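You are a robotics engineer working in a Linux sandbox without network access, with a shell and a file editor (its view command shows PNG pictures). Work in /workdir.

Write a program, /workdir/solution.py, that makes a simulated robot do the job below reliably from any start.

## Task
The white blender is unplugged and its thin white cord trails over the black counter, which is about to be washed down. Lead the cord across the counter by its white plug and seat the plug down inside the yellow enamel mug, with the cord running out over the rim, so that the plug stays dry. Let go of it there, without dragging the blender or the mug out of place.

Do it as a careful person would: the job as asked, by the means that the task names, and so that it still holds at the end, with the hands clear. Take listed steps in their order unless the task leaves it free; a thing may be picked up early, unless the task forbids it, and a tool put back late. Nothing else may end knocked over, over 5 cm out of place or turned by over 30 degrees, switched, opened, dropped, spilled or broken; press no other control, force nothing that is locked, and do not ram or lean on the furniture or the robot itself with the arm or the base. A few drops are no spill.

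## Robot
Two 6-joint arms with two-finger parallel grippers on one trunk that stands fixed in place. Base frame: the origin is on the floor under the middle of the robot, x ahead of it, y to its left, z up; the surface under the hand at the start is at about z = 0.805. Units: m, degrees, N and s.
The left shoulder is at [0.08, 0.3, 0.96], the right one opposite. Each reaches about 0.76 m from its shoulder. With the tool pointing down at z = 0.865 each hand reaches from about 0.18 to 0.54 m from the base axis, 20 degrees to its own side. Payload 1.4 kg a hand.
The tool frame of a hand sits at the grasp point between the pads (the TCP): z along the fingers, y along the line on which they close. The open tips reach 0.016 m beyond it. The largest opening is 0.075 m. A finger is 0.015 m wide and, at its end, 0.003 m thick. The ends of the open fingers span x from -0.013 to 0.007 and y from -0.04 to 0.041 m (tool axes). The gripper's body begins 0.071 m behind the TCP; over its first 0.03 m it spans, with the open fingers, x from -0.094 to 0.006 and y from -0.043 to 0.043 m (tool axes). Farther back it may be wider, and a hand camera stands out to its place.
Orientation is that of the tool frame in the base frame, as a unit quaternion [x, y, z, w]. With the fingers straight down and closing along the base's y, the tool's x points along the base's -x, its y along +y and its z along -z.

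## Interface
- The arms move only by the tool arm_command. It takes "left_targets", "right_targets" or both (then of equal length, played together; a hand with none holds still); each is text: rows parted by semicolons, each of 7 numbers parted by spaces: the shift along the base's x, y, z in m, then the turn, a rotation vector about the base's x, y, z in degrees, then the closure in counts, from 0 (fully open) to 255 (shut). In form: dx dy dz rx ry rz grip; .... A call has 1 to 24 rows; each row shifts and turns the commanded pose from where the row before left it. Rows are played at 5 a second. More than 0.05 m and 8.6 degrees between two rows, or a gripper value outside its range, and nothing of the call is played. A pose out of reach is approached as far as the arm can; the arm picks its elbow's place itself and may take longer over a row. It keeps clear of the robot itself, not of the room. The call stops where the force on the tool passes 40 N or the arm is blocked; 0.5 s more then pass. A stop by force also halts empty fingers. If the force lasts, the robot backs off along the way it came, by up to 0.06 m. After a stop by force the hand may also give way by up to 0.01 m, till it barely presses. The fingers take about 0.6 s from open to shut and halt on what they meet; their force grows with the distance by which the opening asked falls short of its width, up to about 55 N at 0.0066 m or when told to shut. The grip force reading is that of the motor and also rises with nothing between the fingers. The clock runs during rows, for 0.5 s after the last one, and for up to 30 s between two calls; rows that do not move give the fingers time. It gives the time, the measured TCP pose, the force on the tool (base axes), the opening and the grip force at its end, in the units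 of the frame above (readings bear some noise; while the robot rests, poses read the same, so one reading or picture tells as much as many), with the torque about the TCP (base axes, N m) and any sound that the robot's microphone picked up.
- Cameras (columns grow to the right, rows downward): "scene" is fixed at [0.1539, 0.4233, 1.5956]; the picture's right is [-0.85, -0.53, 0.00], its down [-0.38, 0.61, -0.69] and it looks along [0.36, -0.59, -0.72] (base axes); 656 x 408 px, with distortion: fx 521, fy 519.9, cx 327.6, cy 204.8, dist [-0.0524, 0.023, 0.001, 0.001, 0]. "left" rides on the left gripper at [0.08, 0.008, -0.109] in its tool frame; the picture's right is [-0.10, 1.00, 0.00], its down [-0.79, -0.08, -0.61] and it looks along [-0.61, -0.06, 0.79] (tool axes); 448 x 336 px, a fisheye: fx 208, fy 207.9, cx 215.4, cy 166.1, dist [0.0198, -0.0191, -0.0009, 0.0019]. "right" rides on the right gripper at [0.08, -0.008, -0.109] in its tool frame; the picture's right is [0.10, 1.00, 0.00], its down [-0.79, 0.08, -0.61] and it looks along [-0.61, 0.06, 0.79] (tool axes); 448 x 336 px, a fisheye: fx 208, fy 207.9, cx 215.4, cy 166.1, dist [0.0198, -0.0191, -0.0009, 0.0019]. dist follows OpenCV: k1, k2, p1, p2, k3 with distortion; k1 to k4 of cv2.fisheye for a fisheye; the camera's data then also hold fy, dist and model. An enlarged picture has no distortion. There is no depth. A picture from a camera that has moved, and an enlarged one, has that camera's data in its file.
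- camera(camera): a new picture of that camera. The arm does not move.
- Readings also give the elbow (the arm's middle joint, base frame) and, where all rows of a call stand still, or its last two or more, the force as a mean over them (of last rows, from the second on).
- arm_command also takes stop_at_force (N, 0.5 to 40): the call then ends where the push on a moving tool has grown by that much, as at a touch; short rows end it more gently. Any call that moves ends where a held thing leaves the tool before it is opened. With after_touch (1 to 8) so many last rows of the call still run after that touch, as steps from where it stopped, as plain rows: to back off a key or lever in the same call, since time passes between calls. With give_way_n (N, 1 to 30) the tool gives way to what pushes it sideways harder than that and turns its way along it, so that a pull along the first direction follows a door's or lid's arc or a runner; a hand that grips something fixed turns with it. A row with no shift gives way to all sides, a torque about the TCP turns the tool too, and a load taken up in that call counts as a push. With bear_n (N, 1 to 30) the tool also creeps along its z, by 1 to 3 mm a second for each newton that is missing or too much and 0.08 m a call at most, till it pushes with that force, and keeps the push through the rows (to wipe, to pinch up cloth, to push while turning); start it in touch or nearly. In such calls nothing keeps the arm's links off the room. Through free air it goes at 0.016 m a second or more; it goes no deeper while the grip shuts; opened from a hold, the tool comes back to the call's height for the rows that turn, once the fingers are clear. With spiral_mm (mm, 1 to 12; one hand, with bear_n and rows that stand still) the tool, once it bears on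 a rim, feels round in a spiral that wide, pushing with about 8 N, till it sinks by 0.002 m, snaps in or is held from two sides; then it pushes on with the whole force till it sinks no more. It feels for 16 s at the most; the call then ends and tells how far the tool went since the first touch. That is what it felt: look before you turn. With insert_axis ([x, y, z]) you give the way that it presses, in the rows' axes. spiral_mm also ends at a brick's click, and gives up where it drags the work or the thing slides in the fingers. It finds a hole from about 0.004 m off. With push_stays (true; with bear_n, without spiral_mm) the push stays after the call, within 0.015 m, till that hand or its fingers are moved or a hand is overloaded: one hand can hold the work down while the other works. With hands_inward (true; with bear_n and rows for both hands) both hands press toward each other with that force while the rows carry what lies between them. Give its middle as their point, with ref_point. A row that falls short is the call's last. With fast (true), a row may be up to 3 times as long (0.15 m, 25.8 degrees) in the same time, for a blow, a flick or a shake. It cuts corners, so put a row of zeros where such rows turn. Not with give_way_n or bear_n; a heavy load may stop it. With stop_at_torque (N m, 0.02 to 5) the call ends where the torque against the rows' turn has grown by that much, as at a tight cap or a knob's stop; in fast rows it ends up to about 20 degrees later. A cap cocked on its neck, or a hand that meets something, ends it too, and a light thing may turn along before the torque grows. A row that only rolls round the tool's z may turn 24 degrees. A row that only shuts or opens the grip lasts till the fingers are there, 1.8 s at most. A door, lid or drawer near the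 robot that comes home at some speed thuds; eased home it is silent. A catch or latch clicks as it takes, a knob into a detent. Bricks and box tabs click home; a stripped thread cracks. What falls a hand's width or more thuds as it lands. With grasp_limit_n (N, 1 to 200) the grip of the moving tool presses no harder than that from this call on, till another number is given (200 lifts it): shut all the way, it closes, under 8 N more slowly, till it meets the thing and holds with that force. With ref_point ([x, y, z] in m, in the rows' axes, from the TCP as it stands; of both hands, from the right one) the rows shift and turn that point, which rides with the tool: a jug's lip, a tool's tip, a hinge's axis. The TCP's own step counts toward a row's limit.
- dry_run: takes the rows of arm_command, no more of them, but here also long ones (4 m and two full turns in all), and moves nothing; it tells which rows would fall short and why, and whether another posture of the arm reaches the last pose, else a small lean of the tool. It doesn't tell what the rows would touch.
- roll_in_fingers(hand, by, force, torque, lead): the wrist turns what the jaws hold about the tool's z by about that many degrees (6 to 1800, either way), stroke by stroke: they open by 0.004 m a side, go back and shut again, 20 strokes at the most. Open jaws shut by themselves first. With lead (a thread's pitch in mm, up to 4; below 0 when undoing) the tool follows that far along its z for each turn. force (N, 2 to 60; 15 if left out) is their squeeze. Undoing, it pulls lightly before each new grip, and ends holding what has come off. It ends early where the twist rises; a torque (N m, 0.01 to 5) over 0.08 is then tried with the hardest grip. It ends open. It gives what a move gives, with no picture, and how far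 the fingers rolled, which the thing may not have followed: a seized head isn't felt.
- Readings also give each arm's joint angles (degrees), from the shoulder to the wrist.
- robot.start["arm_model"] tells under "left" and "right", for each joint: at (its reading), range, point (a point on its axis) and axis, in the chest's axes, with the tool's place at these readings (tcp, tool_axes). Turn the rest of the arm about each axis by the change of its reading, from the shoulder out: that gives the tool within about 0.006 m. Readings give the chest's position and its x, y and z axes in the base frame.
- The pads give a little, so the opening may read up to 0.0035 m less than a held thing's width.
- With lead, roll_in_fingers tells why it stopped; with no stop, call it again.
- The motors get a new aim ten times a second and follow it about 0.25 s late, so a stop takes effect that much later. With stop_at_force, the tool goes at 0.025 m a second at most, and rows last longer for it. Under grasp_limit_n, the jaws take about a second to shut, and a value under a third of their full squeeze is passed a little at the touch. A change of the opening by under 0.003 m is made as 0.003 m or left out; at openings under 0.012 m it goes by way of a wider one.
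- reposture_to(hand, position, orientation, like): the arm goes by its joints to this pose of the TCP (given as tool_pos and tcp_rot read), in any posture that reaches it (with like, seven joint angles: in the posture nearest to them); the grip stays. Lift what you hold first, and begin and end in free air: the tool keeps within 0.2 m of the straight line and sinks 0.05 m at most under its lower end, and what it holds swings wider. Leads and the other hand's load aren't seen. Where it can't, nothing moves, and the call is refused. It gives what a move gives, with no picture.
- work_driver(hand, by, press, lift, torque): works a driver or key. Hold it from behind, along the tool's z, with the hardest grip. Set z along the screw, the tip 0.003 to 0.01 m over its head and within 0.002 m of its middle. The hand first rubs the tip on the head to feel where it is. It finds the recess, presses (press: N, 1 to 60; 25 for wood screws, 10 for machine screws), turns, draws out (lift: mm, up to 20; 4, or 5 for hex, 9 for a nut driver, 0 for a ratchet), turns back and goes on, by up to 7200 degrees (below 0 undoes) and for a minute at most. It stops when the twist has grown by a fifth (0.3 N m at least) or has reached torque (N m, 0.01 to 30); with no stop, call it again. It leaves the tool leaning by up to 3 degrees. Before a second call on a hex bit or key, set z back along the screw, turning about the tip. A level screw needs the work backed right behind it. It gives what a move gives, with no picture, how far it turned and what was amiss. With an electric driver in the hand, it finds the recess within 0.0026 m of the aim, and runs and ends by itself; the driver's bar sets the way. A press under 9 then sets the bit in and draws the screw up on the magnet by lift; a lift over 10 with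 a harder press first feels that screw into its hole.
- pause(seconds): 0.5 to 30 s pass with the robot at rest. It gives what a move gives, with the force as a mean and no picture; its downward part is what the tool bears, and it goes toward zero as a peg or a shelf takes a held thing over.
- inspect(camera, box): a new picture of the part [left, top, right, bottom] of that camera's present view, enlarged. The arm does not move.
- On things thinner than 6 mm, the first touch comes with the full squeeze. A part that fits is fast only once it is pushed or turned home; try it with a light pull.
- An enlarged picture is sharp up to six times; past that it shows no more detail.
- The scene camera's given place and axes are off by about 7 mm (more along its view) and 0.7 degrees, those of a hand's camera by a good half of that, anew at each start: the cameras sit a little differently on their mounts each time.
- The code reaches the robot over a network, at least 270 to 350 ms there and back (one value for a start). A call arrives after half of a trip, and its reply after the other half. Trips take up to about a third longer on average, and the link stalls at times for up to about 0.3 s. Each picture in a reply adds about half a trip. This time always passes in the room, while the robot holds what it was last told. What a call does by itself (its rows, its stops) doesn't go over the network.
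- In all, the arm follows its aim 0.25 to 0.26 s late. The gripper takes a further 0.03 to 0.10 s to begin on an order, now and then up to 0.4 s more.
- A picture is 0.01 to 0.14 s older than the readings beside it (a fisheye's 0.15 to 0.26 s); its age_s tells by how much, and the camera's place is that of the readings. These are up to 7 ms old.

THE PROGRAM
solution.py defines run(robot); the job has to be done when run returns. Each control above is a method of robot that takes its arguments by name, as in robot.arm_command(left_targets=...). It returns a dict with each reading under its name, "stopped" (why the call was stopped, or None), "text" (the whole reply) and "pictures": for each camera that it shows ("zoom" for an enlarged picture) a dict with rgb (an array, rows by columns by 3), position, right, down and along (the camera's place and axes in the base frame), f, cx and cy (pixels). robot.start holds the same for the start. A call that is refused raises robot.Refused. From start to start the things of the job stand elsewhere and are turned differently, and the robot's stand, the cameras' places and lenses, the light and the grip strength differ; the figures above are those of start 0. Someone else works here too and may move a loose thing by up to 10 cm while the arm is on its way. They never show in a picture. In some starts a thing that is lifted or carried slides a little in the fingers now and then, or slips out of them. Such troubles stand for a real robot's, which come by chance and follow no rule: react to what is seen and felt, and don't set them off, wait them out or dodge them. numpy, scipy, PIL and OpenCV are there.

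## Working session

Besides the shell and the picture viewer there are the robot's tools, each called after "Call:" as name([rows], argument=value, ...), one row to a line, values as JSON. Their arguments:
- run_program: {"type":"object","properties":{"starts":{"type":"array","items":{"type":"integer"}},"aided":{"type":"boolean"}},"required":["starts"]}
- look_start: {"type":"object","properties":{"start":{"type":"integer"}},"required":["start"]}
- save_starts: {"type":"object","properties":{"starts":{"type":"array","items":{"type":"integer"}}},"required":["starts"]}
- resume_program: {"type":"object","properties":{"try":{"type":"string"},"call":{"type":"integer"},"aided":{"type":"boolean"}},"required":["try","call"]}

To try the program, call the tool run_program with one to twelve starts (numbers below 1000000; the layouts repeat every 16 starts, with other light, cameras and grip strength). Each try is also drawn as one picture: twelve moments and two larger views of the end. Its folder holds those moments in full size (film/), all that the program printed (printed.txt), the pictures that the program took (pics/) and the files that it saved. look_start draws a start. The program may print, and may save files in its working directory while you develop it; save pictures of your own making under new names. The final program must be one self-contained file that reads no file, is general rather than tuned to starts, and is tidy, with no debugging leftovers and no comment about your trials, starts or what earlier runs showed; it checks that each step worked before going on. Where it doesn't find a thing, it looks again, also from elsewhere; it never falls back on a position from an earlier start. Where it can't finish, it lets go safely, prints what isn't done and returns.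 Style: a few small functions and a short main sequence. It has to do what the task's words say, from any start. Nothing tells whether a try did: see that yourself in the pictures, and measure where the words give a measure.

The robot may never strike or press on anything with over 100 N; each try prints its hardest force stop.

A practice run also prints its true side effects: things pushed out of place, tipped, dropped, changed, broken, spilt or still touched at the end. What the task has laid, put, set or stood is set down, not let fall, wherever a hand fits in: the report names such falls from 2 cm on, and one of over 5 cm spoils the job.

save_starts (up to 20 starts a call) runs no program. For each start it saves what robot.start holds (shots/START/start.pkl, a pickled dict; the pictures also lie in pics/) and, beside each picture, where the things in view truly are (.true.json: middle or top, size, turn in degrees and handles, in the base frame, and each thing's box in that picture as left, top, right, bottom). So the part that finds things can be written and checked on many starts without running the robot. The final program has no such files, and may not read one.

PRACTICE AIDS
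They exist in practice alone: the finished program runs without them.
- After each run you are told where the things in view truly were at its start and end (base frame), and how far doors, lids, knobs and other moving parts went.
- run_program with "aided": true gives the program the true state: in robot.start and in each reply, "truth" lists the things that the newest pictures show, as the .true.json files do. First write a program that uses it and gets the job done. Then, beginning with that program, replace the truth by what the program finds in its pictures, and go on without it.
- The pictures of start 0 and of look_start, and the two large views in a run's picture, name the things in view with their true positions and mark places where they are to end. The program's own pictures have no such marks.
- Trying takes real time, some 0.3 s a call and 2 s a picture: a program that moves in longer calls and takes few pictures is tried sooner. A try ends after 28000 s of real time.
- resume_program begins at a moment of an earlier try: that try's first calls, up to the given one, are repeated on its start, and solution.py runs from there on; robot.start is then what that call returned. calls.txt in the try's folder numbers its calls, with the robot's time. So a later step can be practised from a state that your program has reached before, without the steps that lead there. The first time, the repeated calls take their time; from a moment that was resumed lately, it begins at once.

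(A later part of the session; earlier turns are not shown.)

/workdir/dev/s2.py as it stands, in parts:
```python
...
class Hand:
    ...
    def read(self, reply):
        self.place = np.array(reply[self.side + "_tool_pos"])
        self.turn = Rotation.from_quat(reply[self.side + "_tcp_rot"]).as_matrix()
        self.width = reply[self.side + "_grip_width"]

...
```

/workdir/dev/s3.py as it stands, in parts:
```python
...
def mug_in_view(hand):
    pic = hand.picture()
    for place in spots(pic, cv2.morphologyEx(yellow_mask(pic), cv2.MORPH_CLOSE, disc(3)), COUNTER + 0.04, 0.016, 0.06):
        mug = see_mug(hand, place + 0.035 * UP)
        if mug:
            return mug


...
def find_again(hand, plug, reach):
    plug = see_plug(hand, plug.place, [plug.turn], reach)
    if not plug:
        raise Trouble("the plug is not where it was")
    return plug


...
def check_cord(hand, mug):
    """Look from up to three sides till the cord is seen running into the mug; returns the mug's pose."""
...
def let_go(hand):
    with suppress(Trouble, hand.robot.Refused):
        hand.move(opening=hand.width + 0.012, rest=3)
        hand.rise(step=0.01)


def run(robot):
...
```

```bash
cd /workdir && cat dev/s2.py && cat dev/dbg.py
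```

```text
# ---------------------------------------------------------------- arm

class Hand:
    """One arm: its readings, its commanded pose, its kinematics and its camera."""

    def __init__(self, robot, side):
        self.robot, self.side = robot, side
        model, joints = robot.start["arm_model"][side], [0, 1, 3, 4, 5, 6]
        chest = np.array(robot.start["chest position"])
        self.zero, self.limits = (np.array(model[key])[joints] for key in ("at", "range"))
        self.axes = np.array([unit(model["axis"][j]) for j in joints])
        self.pivots = np.array(model["point"])[joints] + chest
        self.home = Pose(np.array(model["tcp"]) + chest, np.array(model["tool_axes"]).T)
        self.read(robot.start)
        self.aim, self.grip = Pose(self.place, self.turn), 0
        self.lens = robot.start["pictures"][side]
        self.mount = {key: self.lens[key] @ self.turn for key in ("right", "down", "along")}
        self.eye, self.eye_error = (self.lens["position"] - self.place) @ self.turn, np.zeros(3)

    def read(self, reply):
        self.place = np.array(reply[self.side + "_tool_pos"])
        self.turn = Rotation.from_quat(reply[self.side + "_tcp_rot"]).as_matrix()
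        self.width = reply[self.side + "_grip_width"]

    def own(self, pose):
        """A pose of the base frame, in tool axes."""
        return Pose((pose.place - self.place) @ self.turn, self.turn.T @ pose.turn)

    def pose_at(self, angles):
        turn, shift = np.eye(3), np.zeros(3)
        for step, pivot in zip(rotation(self.axes * (angles - self.zero)[:, None]), self.pivots):
            shift, turn = shift + turn @ (pivot - step @ pivot), turn @ step
        return Pose(turn @ self.home.place + shift, turn @ self.home.turn)

    def reaches(self, place, turn):
        """Whether the pose can be taken with the elbow well bent and no joint at its stop."""
        def miss(angles):
            pose = self.pose_at(angles)
            return np.r_[1000 * (pose.place - place), 5 * turn_between(pose.turn, turn)]

        low, high = self.limits[:, 0] + [4, 4, 42, 4, 4, 4], self.limits[:, 1] - 4
        return least_squares(miss, self.zero, bounds=(low, high), ftol=1e-3, max_nfev=30).cost < 0.5

    def heading_to(self, place):
        return heading_of(place - self.pivots[0])

    def lean_for(self, place, heading, tilts):
        """The first of these tilts with which the hand gets to a place."""
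        for tilt in tilts:
            if self.reaches(place, leaning(heading, tilt)):
                return tilt
        raise OutOfReach(f"{np.round(place, 2)} is out of the {self.side} hand's reach")

    def move(self, place=None, turn=None, opening=None, step=0.03, rest=0, **options):
        """Command a straight move, with at most step metres a row."""
        goal = Pose(self.aim.place if place is None else np.array(place), self.aim.turn if turn is None else turn)
        if opening is not None:
            self.grip = int(np.clip(round(255 * (1 - opening / OPEN)), 0, 255))
        change = np.r_[goal.place - self.aim.place, turn_between(self.aim.turn, goal.turn)]
        count = int(np.ceil(max(1, np.linalg.norm(change[:3]) / step, np.linalg.norm(change[3:]) / 6)))
        rows = [change / count] * count + [np.zeros(6)] * rest
        for k in range(0, len(rows), 24):
            text = "; ".join(" ".join(f"{x:.5f}" for x in row) + f" {self.grip}" for row in rows[k:k + 24])
            reply = self.robot.arm_command(**{self.side + "_targets": text}, **options)
            self.read(reply)
            if reply["stopped"] or "out of reach" in reply["text"]:
                self.aim = Pose(self.place, self.turn)
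                raise Trouble(reply["stopped"] or "the move fell short")
        self.aim = goal

    def travel(self, place, heading, tilt, **options):
        """Move through free air, with more than this tilt if the reach asks for it."""
        self.move(place, leaning(heading, self.lean_for(place, heading, np.r_[tilt, np.arange(tilt + 3, 88, 3)])), **options)

    def go_above(self, place, turn, **options):
        """Move to the carrying height over a place, leaning about as this turn does."""
        self.travel(at_height(place, CARRY), heading_of(np.cross(turn[:, 1], UP)), tilt_of(turn), **options)

    def rise(self, step=0.02):
        if self.aim.place[2] < CARRY - 0.01:
            self.go_above(self.aim.place, self.aim.turn, step=step)

    def approach(self, place, way, gaps, turn=None):
        """Come up to a place in stages, each making up for what the soft joints lag.

        It keeps to one direction, since a joint that has to turn back first sticks."""
        lag = None
        for gap in gaps:
            now = np.clip(self.aim.place - self.place, -0.03, 0.03)
            lag = now if lag is None else 0.7 * now + 0.3 * lag
            self.move(place - gap * unit(way) + lag, turn, step=0.008, rest=1)
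            log('  appr', gap, (self.place - place + gap * unit(way)) * 1000)

    def picture(self, place=None, span=None):
        """The hand camera's whole view, or an enlarged one of so many metres round a place."""
        if place is None:
            pic = self.robot.camera(camera=self.side)["pictures"][self.side]
        else:
            view = {**self.lens, **{key: self.turn @ axis for key, axis in self.mount.items()},
                    "position": self.place + self.turn @ (self.eye + self.eye_error)}
            size = np.array(view["rgb"].shape[1::-1])
            half = np.clip(0.5 * span * pixels_per_metre(view, place), 20, size[1] / 3)
            middle = np.clip(project(view, place), half, size - half)
            box = [int(x) for x in np.r_[middle - half, middle + half]]
            pic = self.robot.inspect(camera=self.side, box=box)["pictures"]["zoom"]
        return {**pic, "position": pic["position"] + self.turn @ self.eye_error}



np.set_printoptions(precision=3,suppress=True,linewidth=200)
def log(*a):
    print(*[f'{x.place} {np.round(turn_between(np.eye(3),x.turn)) if x.turn is not None else None} {x.score:.2f}' if isinstance(x,Pose) else (np.round(x,1) if isinstance(x,np.ndarray) else x) for x in a],file=open('log.txt','a'))
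def snap(H,tag,at=None):
    S=H.robot.start['pictures']['scene']; at=H.place if at is None else at
    u,v=project(S,at); hx=0.115*S['f']/np.linalg.norm(at-S['position']); hy=hx*0.7
    u=np.clip(u,hx,656-hx);v=np.clip(v,hy,408-hy)
    r=H.robot.inspect(camera='scene',box=[int(u-hx),int(v-hy),int(u+hx),int(v+hy)])
    T={t['name']:t for t in r.get('truth') or []}; t,m=T.get('blender plug'),T.get('enamel mug')
    log('SNAP',tag,str(H.place),(H.place-H.aim.place)*1000,H.width,'|',t and (t['centre'],t['foot_top_z']),m and (m['centre'],m['yaw'],m['tilt']))
import pickle
_n=[0]
def keep(kind,pic,place,turn,res):
    _n[0]+=1; pickle.dump((pic,place,turn,tuple(res)),open(f'k{_n[0]:03d}_{kind}.pkl','wb'))
```

```bash
cd /workdir && cat dev/s3.py
```

```text
# ---------------------------------------------------------------- finding things

def calibrate(hand):
    """Find where the camera truly sits on the hand, from the fingertips seen before the wall."""
    for y, tilt in ((0.28, 78), (0.33, 88), (0.22, 70)):
        hand.move([0.45, np.copysign(y, hand.pivots[0, 1]), 1.15], leaning(0, tilt), opening=OPEN, step=0.045)
        pic = hand.picture(hand.place + hand.turn @ [0.003, 0, 0.005], 0.115)
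        pixels = fingertips(pic)
        if len(pixels) == 2:
            tips = [[0.0065, side * (hand.width / 2 + 0.0017), 0.016] for side in (-1, 1)]
            across = [np.eye(3) - np.outer(ray, ray) for ray in rays(pic, pixels) @ hand.turn]
            error = np.linalg.solve(sum(across), sum(a @ tip for a, tip in zip(across, tips))) - hand.eye
            log('cal', hand.side, error * 1000)
            if np.linalg.norm(error) < 0.022:
                hand.eye_error = error
                return


def see_mug(hand, place, turn=None):
    """The mug's pose, if it stands near this place."""
    pic = hand.picture(place - 0.035 * UP, 0.18)
    mug = fit_mug(pic, place, turn)
    log('mug', mug); keep('mug', pic, place, turn, mug)
    if mug.score > 0.55 and abs(mug.place[2] - COUNTER - MUG_HEIGHT) < 0.045 and mug.turn[2, 2] > 0.97:
        return mug


def mug_in_view(hand):
    pic = hand.picture()
    for place in spots(pic, cv2.morphologyEx(yellow_mask(pic), cv2.MORPH_CLOSE, disc(3)), COUNTER + 0.04, 0.016, 0.06):
        mug = see_mug(hand, place + 0.035 * UP)
        if mug:
            return mug


def see_plug(hand, place, turns, reach):
    """The plug's pose, if it is within reach of this place and turned about as one of these turns."""
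    pic = hand.picture(place, 0.11)
    plug = fit_plug(pic, place, turns, reach)
    log('plug', plug); keep('held' if hand.grip == 255 else 'plug', pic, place, (turns, reach), plug)
    if plug.score > 0.6 and abs(plug.place[2] - place[2]) < 0.04:
        return plug


def plug_at(hand, place):
    """The plug's pose, if it is what lies at this place, however it is turned."""
    pic = hand.picture(place, 0.11)
    turns = [rotation([0, 0, heading]) @ rotation([roll, 0, 0]) for heading in range(0, 360, 15) for roll in (0, 90, 180)]
    rough = fit_plug(pic, place, turns, 0.006)
    turns = [rough.turn @ rotation(swing) @ rotation([roll, 0, 0])
             for swing in ([0, 0, 0], [0, 20, 0], [0, -20, 0], [0, 0, 20], [0, 0, -20]) for roll in range(0, 360, 30)]
    plug = fit_plug(pic, place, turns, 0.006)
    log('plug', plug); keep('plug', pic, place, (turns, 0.006), plug)
    if plug.score > 0.65 and abs(plug.place[2] - place[2]) < 0.04 and abs(plug.turn[2, 0]) < 0.6:
        block = area_of(pic, plug.place + (0.75 * CORNERS * PLUG_HALF) @ plug.turn.T)
        if (block & white_mask(pic)).sum() > 0.85 * block.sum():
            return plug


def plug_in_view(hand, mug):
    """The plug's pose, if it is seen lying on the counter."""
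    pic = hand.picture()
    mask = white_mask(pic)
    if mug:
        mask &= ~area_of(pic, np.r_[mug_ring(mug, 0), mug_ring(mug, MUG_HEIGHT)])
    for place in spots(pic, mask, COUNTER + PLUG_HALF[2], 0.009, 0.024):
        plug = plug_at(hand, place)
        if plug:
            return plug


def survey(hand):
    """Look over one part of the counter after another; returns the mug, and the plug if it lies there."""
    mug = plug = None
    for target in ([0.56, -0.04, 1.03], [0.54, 0.17, 1.03], [0.6, -0.16, 1.03], [0.66, 0.06, 1.03], [0.5, 0.03, 1.03]):
        heading = hand.heading_to(target)
        hand.travel(target - 0.13 * toward(heading), heading, 30, opening=OPEN, step=0.045)
        mug = mug_in_view(hand) or mug
        plug = plug or plug_in_view(hand, mug)
        if mug and plug:
            break
    if not mug:
        raise OutOfReach("the mug was not found")
    return mug, plug


def find_again(hand, plug, reach):
    plug = see_plug(hand, plug.place, [plug.turn], reach)
    if not plug:
        raise Trouble("the plug is not where it was")
    return plug


def in_hand(hand, held):
    """Where the plug now sits between the fingers, in tool axes."""
    if hand.width < 0.015:
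        raise Trouble("the plug has slipped out")
    turns = [hand.turn @ rotation([0, swing, 0]) @ held.turn for swing in (-30, -15, 0, 15, 30)]
    plug = see_plug(hand, hand.place + hand.turn @ held.place, turns, 0.012)
    if not plug:
        return held
    new = hand.own(plug)
    if abs(new.place[1]) > 0.006 or np.linalg.norm(new.place) > 0.035:
        raise Trouble("the plug sits badly in the fingers")
    log('held', new.place * 1000, 'slid', (new.place - held.place) * 1000, turn_between(held.turn, new.turn), hand.width)
    return new


def cord_runs_in(hand, mug):
    """Whether something white leads from the mug's mouth out across its dark rim."""
    pic = hand.picture(mug.place, 0.15)
    labels = cv2.connectedComponents(white_mask(pic))[1]
    mouth, rim = (area_of(pic, mug_ring(mug, 0, radius)) > 0 for radius in (0.03, 0.043))
    beyond = np.isin(labels, labels[mouth]) & (labels > 0) & ~rim
    keep('cord', pic, mug.place, mug.turn, mug); log('cord', beyond.sum() / (0.001 * pixels_per_metre(pic, mug.place)) ** 2)
    return beyond.sum() > (0.003 * pixels_per_metre(pic, mug.place)) ** 2


# ---------------------------------------------------------------- steps

def park(hand):
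    """Take the hand up and out to its own side."""
    hand.rise()
    hand.move([0.36, np.copysign(0.42, hand.pivots[0, 1]), 1.1], leaning(0, 40), step=0.045)


def take_over(hand, hands):
    """Make a hand ready for work, with the other one out of its way."""
    park(hands[hands[0] is hand])
    if not hand.eye_error.any():
        calibrate(hand)
    return hand


def grasp_pose(plug, grasp, turn=None):
    """Tool pose on the cord's half of the block, with the fingers' straight edge passing beside the pins."""
    sides = np.r_[plug.turn.T[1:], -plug.turn.T[1:]]
    up = sides[sides[:, 2].argmax()]
    frame = np.c_[plug.turn[:, 0], np.cross(up, plug.turn[:, 0]), up] @ rotation([grasp.roll, 0, 0])
    pin_height = PIN_OFFSET + 0.02 * np.clip(plug.turn[:, 1] @ (frame[:, 2] - up), 0, 0.4)
    angle, depth = np.radians(grasp.tilt), 0.002
    along = 0.0046 / np.cos(angle) + (pin_height + depth) * np.tan(angle)
    turn = frame @ leaning(0, grasp.tilt) if turn is None else turn
    return Pose(plug.place + frame @ [along, 0, -depth] + 0.002 * plug.turn[:, 1] - turn @ FINGER_CORNER, turn)


def way_in(plug, grasp):
    """Wide-open fingers come from behind, round the pins; half-open ones come along their own length."""
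    if grasp.opening == OPEN:
        return unit(1.4 * toward(heading_of(plug.turn[:, 0])) - UP)
    return grasp_pose(plug, grasp).turn[:, 2]


def tilted(hand, plug, grasp):
    """The grasp with a tilt that leaves the hand some reach to spare, if there is one."""
    for tilt in range(0, 54, 2):
        if hand.reaches(*grasp_pose(plug, grasp._replace(tilt=tilt))[:2]):
            return grasp._replace(tilt=max(tilt, min(tilt + 6, 48)))


def room(plug, grasp, mug):
    """How far the hand stays from the mug on its way in."""
    place, turn, _ = grasp_pose(plug, grasp)
    path = place - np.linspace(0, 0.08, 5)[:, None, None] * way_in(plug, grasp)
    x, y, z = (path + hand_points(grasp.opening) @ turn.T - mug.place).T
    return np.maximum(np.hypot(x, y) - MUG_RADIUS, z).min()


def plan_grasp(hand, plug, mug):
    """The plainest grasp within reach that keeps off the mug, or else the one that comes nearest to that."""
    grasps = [tilted(hand, plug, grasp) for grasp in GRASPS]
    rooms = {grasp: min(room(plug, grasp, mug), 0.003) for grasp in grasps if grasp}
    log('rooms', [(*g, round(1000 * room(plug, g, mug))) for g in rooms])
    if max(rooms.values(), default=-1) < -0.015:
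        raise OutOfReach(f"the {hand.side} hand cannot get at the plug")
    return max(rooms, key=rooms.get)


def reach_round(hand, plug, grasp):
    """Bring the open fingers round the plug, by sight, and return its pose."""
    way, turn = way_in(plug, grasp), grasp_pose(plug, grasp).turn
    hand.go_above(plug.place - 0.1 * way, turn, opening=grasp.opening)
    hand.move(at_height(plug.place, COUNTER + 0.035) - 0.05 * way / -way[2], turn)
    plug = find_again(hand, plug, 0.024)
    grasp = tilted(hand, plug, grasp) or grasp
    turn = grasp_pose(plug, grasp).turn
    for gaps in [(0.06, 0.04, 0.02), (0.009, 0.001)] + [(0,)] * 6:
        hand.approach(grasp_pose(plug, grasp, turn).place, way, gaps, turn)
        plug = find_again(hand, plug, 0.012)
        miss = hand.own(grasp_pose(plug, grasp, hand.turn)).place
        log('tilt', grasp.tilt, 'miss', miss * 1000, 'rot', turn_between(grasp_pose(plug, grasp).turn, hand.turn))
        if (abs(miss) < [0.0022, 0.005, 0.006]).all():
            return plug
    raise Trouble("the fingers did not get round the plug")


def pick_up(hand, plug):
    """Grip the plug that lies between the fingers, lift it, and return its pose in tool axes."""
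    hand.move(opening=0, grasp_limit_n=25, rest=2)
    log('shut', hand.width)
    if not 0.019 < hand.width < 0.037:
        raise Trouble("the fingers did not close on the plug's block")
    held = hand.own(plug)
    hand.move(hand.aim.place + 0.03 * UP, step=0.006)
    held = in_hand(hand, held)
    hand.rise(step=0.012)
    return in_hand(hand, held)


def go_over(hand, mug, tilt, swing=0):
    """Bring the hand over the mug, following the mug if it has been moved, and return the mug's pose."""
    for _ in range(4):
        heading = hand.heading_to(mug.place) + swing
        place = at_height(mug.place, CARRY) - 0.05 * toward(heading)
        hand.travel(place, heading, tilt, step=0.02)
        seen = see_mug(hand, mug.place)
        if seen and np.linalg.norm((seen.place - mug.place)[:2]) < 0.035:
            return seen
        if not seen:
            hand.travel(place - 0.08 * toward(heading) + 0.02 * UP, heading, 40, step=0.02)
        mug = seen or mug_in_view(hand)
        if not mug:
            break
    raise Trouble("the mug is not where it was")


def deepest_fit(points):
    """The lowest place, from the middle of the rim, at which points carried by the tool keep off the mug's wall."""
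    place = None
    for height in np.arange(0.02, -0.03, -0.002):
        inside = points[points[:, 2] + height < 0.002]
        (x, y), radius = cv2.minEnclosingCircle(np.float32(1000 * inside[:, :2]))
        if place is not None and radius > 30:
            break
        place = np.array([-x / 1000, -y / 1000, height])
    return place


def put_in(hand, held, mug):
    """Lower the plug into the mug nose first, let go and draw back; returns the mug's pose."""
    for _ in range(3):
        mug = go_over(hand, mug, 55)
        heading = hand.heading_to(mug.place)
        turn = leaning(heading, hand.lean_for(mug.place, heading, range(75, 50, -5)))
        hand.move(mug.place + 0.075 * mug.turn[:, 2], mug.turn @ turn, step=0.015)
        held = in_hand(hand, held)
        seen = see_mug(hand, mug.place, mug.turn)
        if seen and np.linalg.norm(seen.place - mug.place) < 0.022:
            break
    else:
        raise Trouble("the mug is not where it was")
    log('again', (seen.place - mug.place) * 1000)
    spot = deepest_fit(np.r_[finger_points(hand.width + 0.008), plug_points(held)] @ turn.T)
    log('spot', spot * 1000)
    hand.approach(seen.place + seen.turn @ spot, -seen.turn[:, 2], (0.06, 0.053, 0.046, 0.034, 0.022, 0.01, 0))
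    snap(hand, 'down')
    hand.move(opening=hand.width + 0.011, rest=3)
    hand.move(hand.aim.place + 0.06 * UP - 0.05 * hand.turn[:, 2], step=0.008)
    snap(hand, 'open', seen.place)
    return seen


def lay_down(hand, place, turn):
    """Set a plug that is still held back on the counter."""
    hand.move(rest=2)
    if hand.width > 0.015 and hand.place[2] > place[2] + 0.01:
        hand.rise()
        hand.go_above(place, turn, step=0.02)
        hand.approach(place + 0.002 * UP, -UP, (0.05, 0.025, 0.01, 0), turn)


def lead_in(hand, plug, mug):
    """Take the plug from the counter into the mug; if that fails, lay it down where it can be taken again."""
    plug = reach_round(hand, plug, plan_grasp(hand, plug, mug))
    place, turn = hand.place, hand.aim.turn
    try:
        return put_in(hand, pick_up(hand, plug), mug)
    except OutOfReach:
        lay_down(hand, [place[0] - 0.07, 0, place[2]], turn)
        raise
    except Trouble:
        lay_down(hand, place, turn)
        raise


def check_cord(hand, mug):
    """Look from up to three sides till the cord is seen running into the mug; returns the mug's pose."""
    for swing in (0, -25, 25):
        mug = go_over(hand, mug, 35, swing)
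        if cord_runs_in(hand, mug):
            return mug
    raise OutOfReach("the plug is not in the mug")


def seat(hand, mug):
    """Ease the plug down past the rim with the shut fingertips."""
    hand.move(opening=0)
    mug = check_cord(hand, mug)
    heading = hand.heading_to(mug.place)
    tilt = hand.lean_for(mug.place + 0.03 * UP + 0.015 * toward(heading), heading, range(20, 75, 3))
    turn = mug.turn @ leaning(heading, tilt)
    log('push tilt', tilt_of(turn))
    depth = min(0.037, 0.024 / np.tan(np.radians(tilt)))
    bottom = mug.place - depth * mug.turn[:, 2] - FINGER_CORNER[2] * turn[:, 2]
    hand.move(bottom + (depth + 0.045) * UP, turn, step=0.015)
    hand.approach(bottom, -mug.turn[:, 2], np.linspace(depth + 0.02, 0, 6))
    snap(hand, 'push')
    if hand.place[2] > bottom[2] + 0.015:
        raise Trouble("the plug did not go down")
    hand.move(hand.aim.place + (depth + 0.03) * UP, step=0.005)
    mug = check_cord(hand, mug)
    snap(hand, 'end', mug.place)


def let_go(hand):
    with suppress(Trouble, hand.robot.Refused):
        hand.move(opening=hand.width + 0.012, rest=3)
        hand.rise(step=0.01)


def run(robot):
    hands = [Hand(robot, "right"), Hand(robot, "left")]
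    for _ in range(7):
        hand = hands[0]
        try:
            mug, plug = survey(take_over(hand, hands))
            if plug:
                mug = lead_in(hand, plug, mug)
            hand = min(hands, key=lambda h: np.linalg.norm(mug.place - h.pivots[0]))
            seat(take_over(hand, hands), mug)
            park(hand)
            print("The plug is in the mug.")
            return
        except (Trouble, robot.Refused) as trouble:
            print("Trying again:", trouble)
            log("TROUBLE", trouble); snap(hand, 'trouble')
            let_go(hand)
            if isinstance(trouble, OutOfReach):
                hands.reverse()
    print("Not done: the plug is not seated in the mug.")
```

```bash
cd /workdir && cp -r dev/s1.py dev/s2.py dev/s3.py /tmp/ && mkdir -p dev/bak2 && cp dev/s1.py dev/s2.py dev/s3.py dev/bak2/ && python3 - <<'E'
import re
p='dev/s3.py'; s=open(p).read()
def doc(sig, text):
    global s
    assert s.count(sig+'\n')==1, sig
    s=s.replace(sig+'\n', sig+'\n    """'+text+'"""\n')
doc('def mug_in_view(hand):', "The mug's pose, if it is seen standing on the counter.")
doc('def find_again(hand, plug, reach):', "The lying plug's pose, seen anew from where the hand now is.")
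doc('def let_go(hand):', "Open the fingers a little and lift the hand clear, as far as that can be done.")
doc('def run(robot):', "Find both things, lead the plug in and seat it; after any trouble, start from a fresh look.")
open(p,'w').write(s)
E
cat > dev/final.py <<'E'
import re
src=''.join(open(f'/workdir/dev/s{k}.py').read() for k in (1,2,3))
out=[l for l in src.split('\n') if not re.match(r'\s*(log|snap|keep)\(', l)]
s='\n'.join(out)
s=s.replace("    mug = check_cord(hand, mug)\n\n\ndef let_go", "    check_cord(hand, mug)\n\n\ndef let_go")
s=re.sub(r'\n{4,}','\n\n\n',s).rstrip('\n')+'\n'
assert not re.search(r'\b(log|snap|keep)\(',s)
open('/workdir/solution.py','w').write(s)
E
python3 dev/final.py && python3 -c "import solution" && wc -l solution.py && (python3 -m pyflakes solution.py || true) && awk 'length>120' solution.py
```

```text
746 solution.py
    """The best pose of a shape within reach of a place, tried with these turns and at these multiples of its distance."""
        return fit(pic, yellowness, mug_outline, place, [np.eye(3)], 0.04, 1.05 ** np.arange(-7, 9), (50, 50, 50, 5, 5, 1))
        self.move(place, leaning(heading, self.lean_for(place, heading, np.r_[tilt, np.arange(tilt + 3, 88, 3)])), **options)
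    turns = [rotation([0, 0, heading]) @ rotation([roll, 0, 0]) for heading in range(0, 360, 15) for roll in (0, 90, 180)]
python3.13: No module named pyflakes
```

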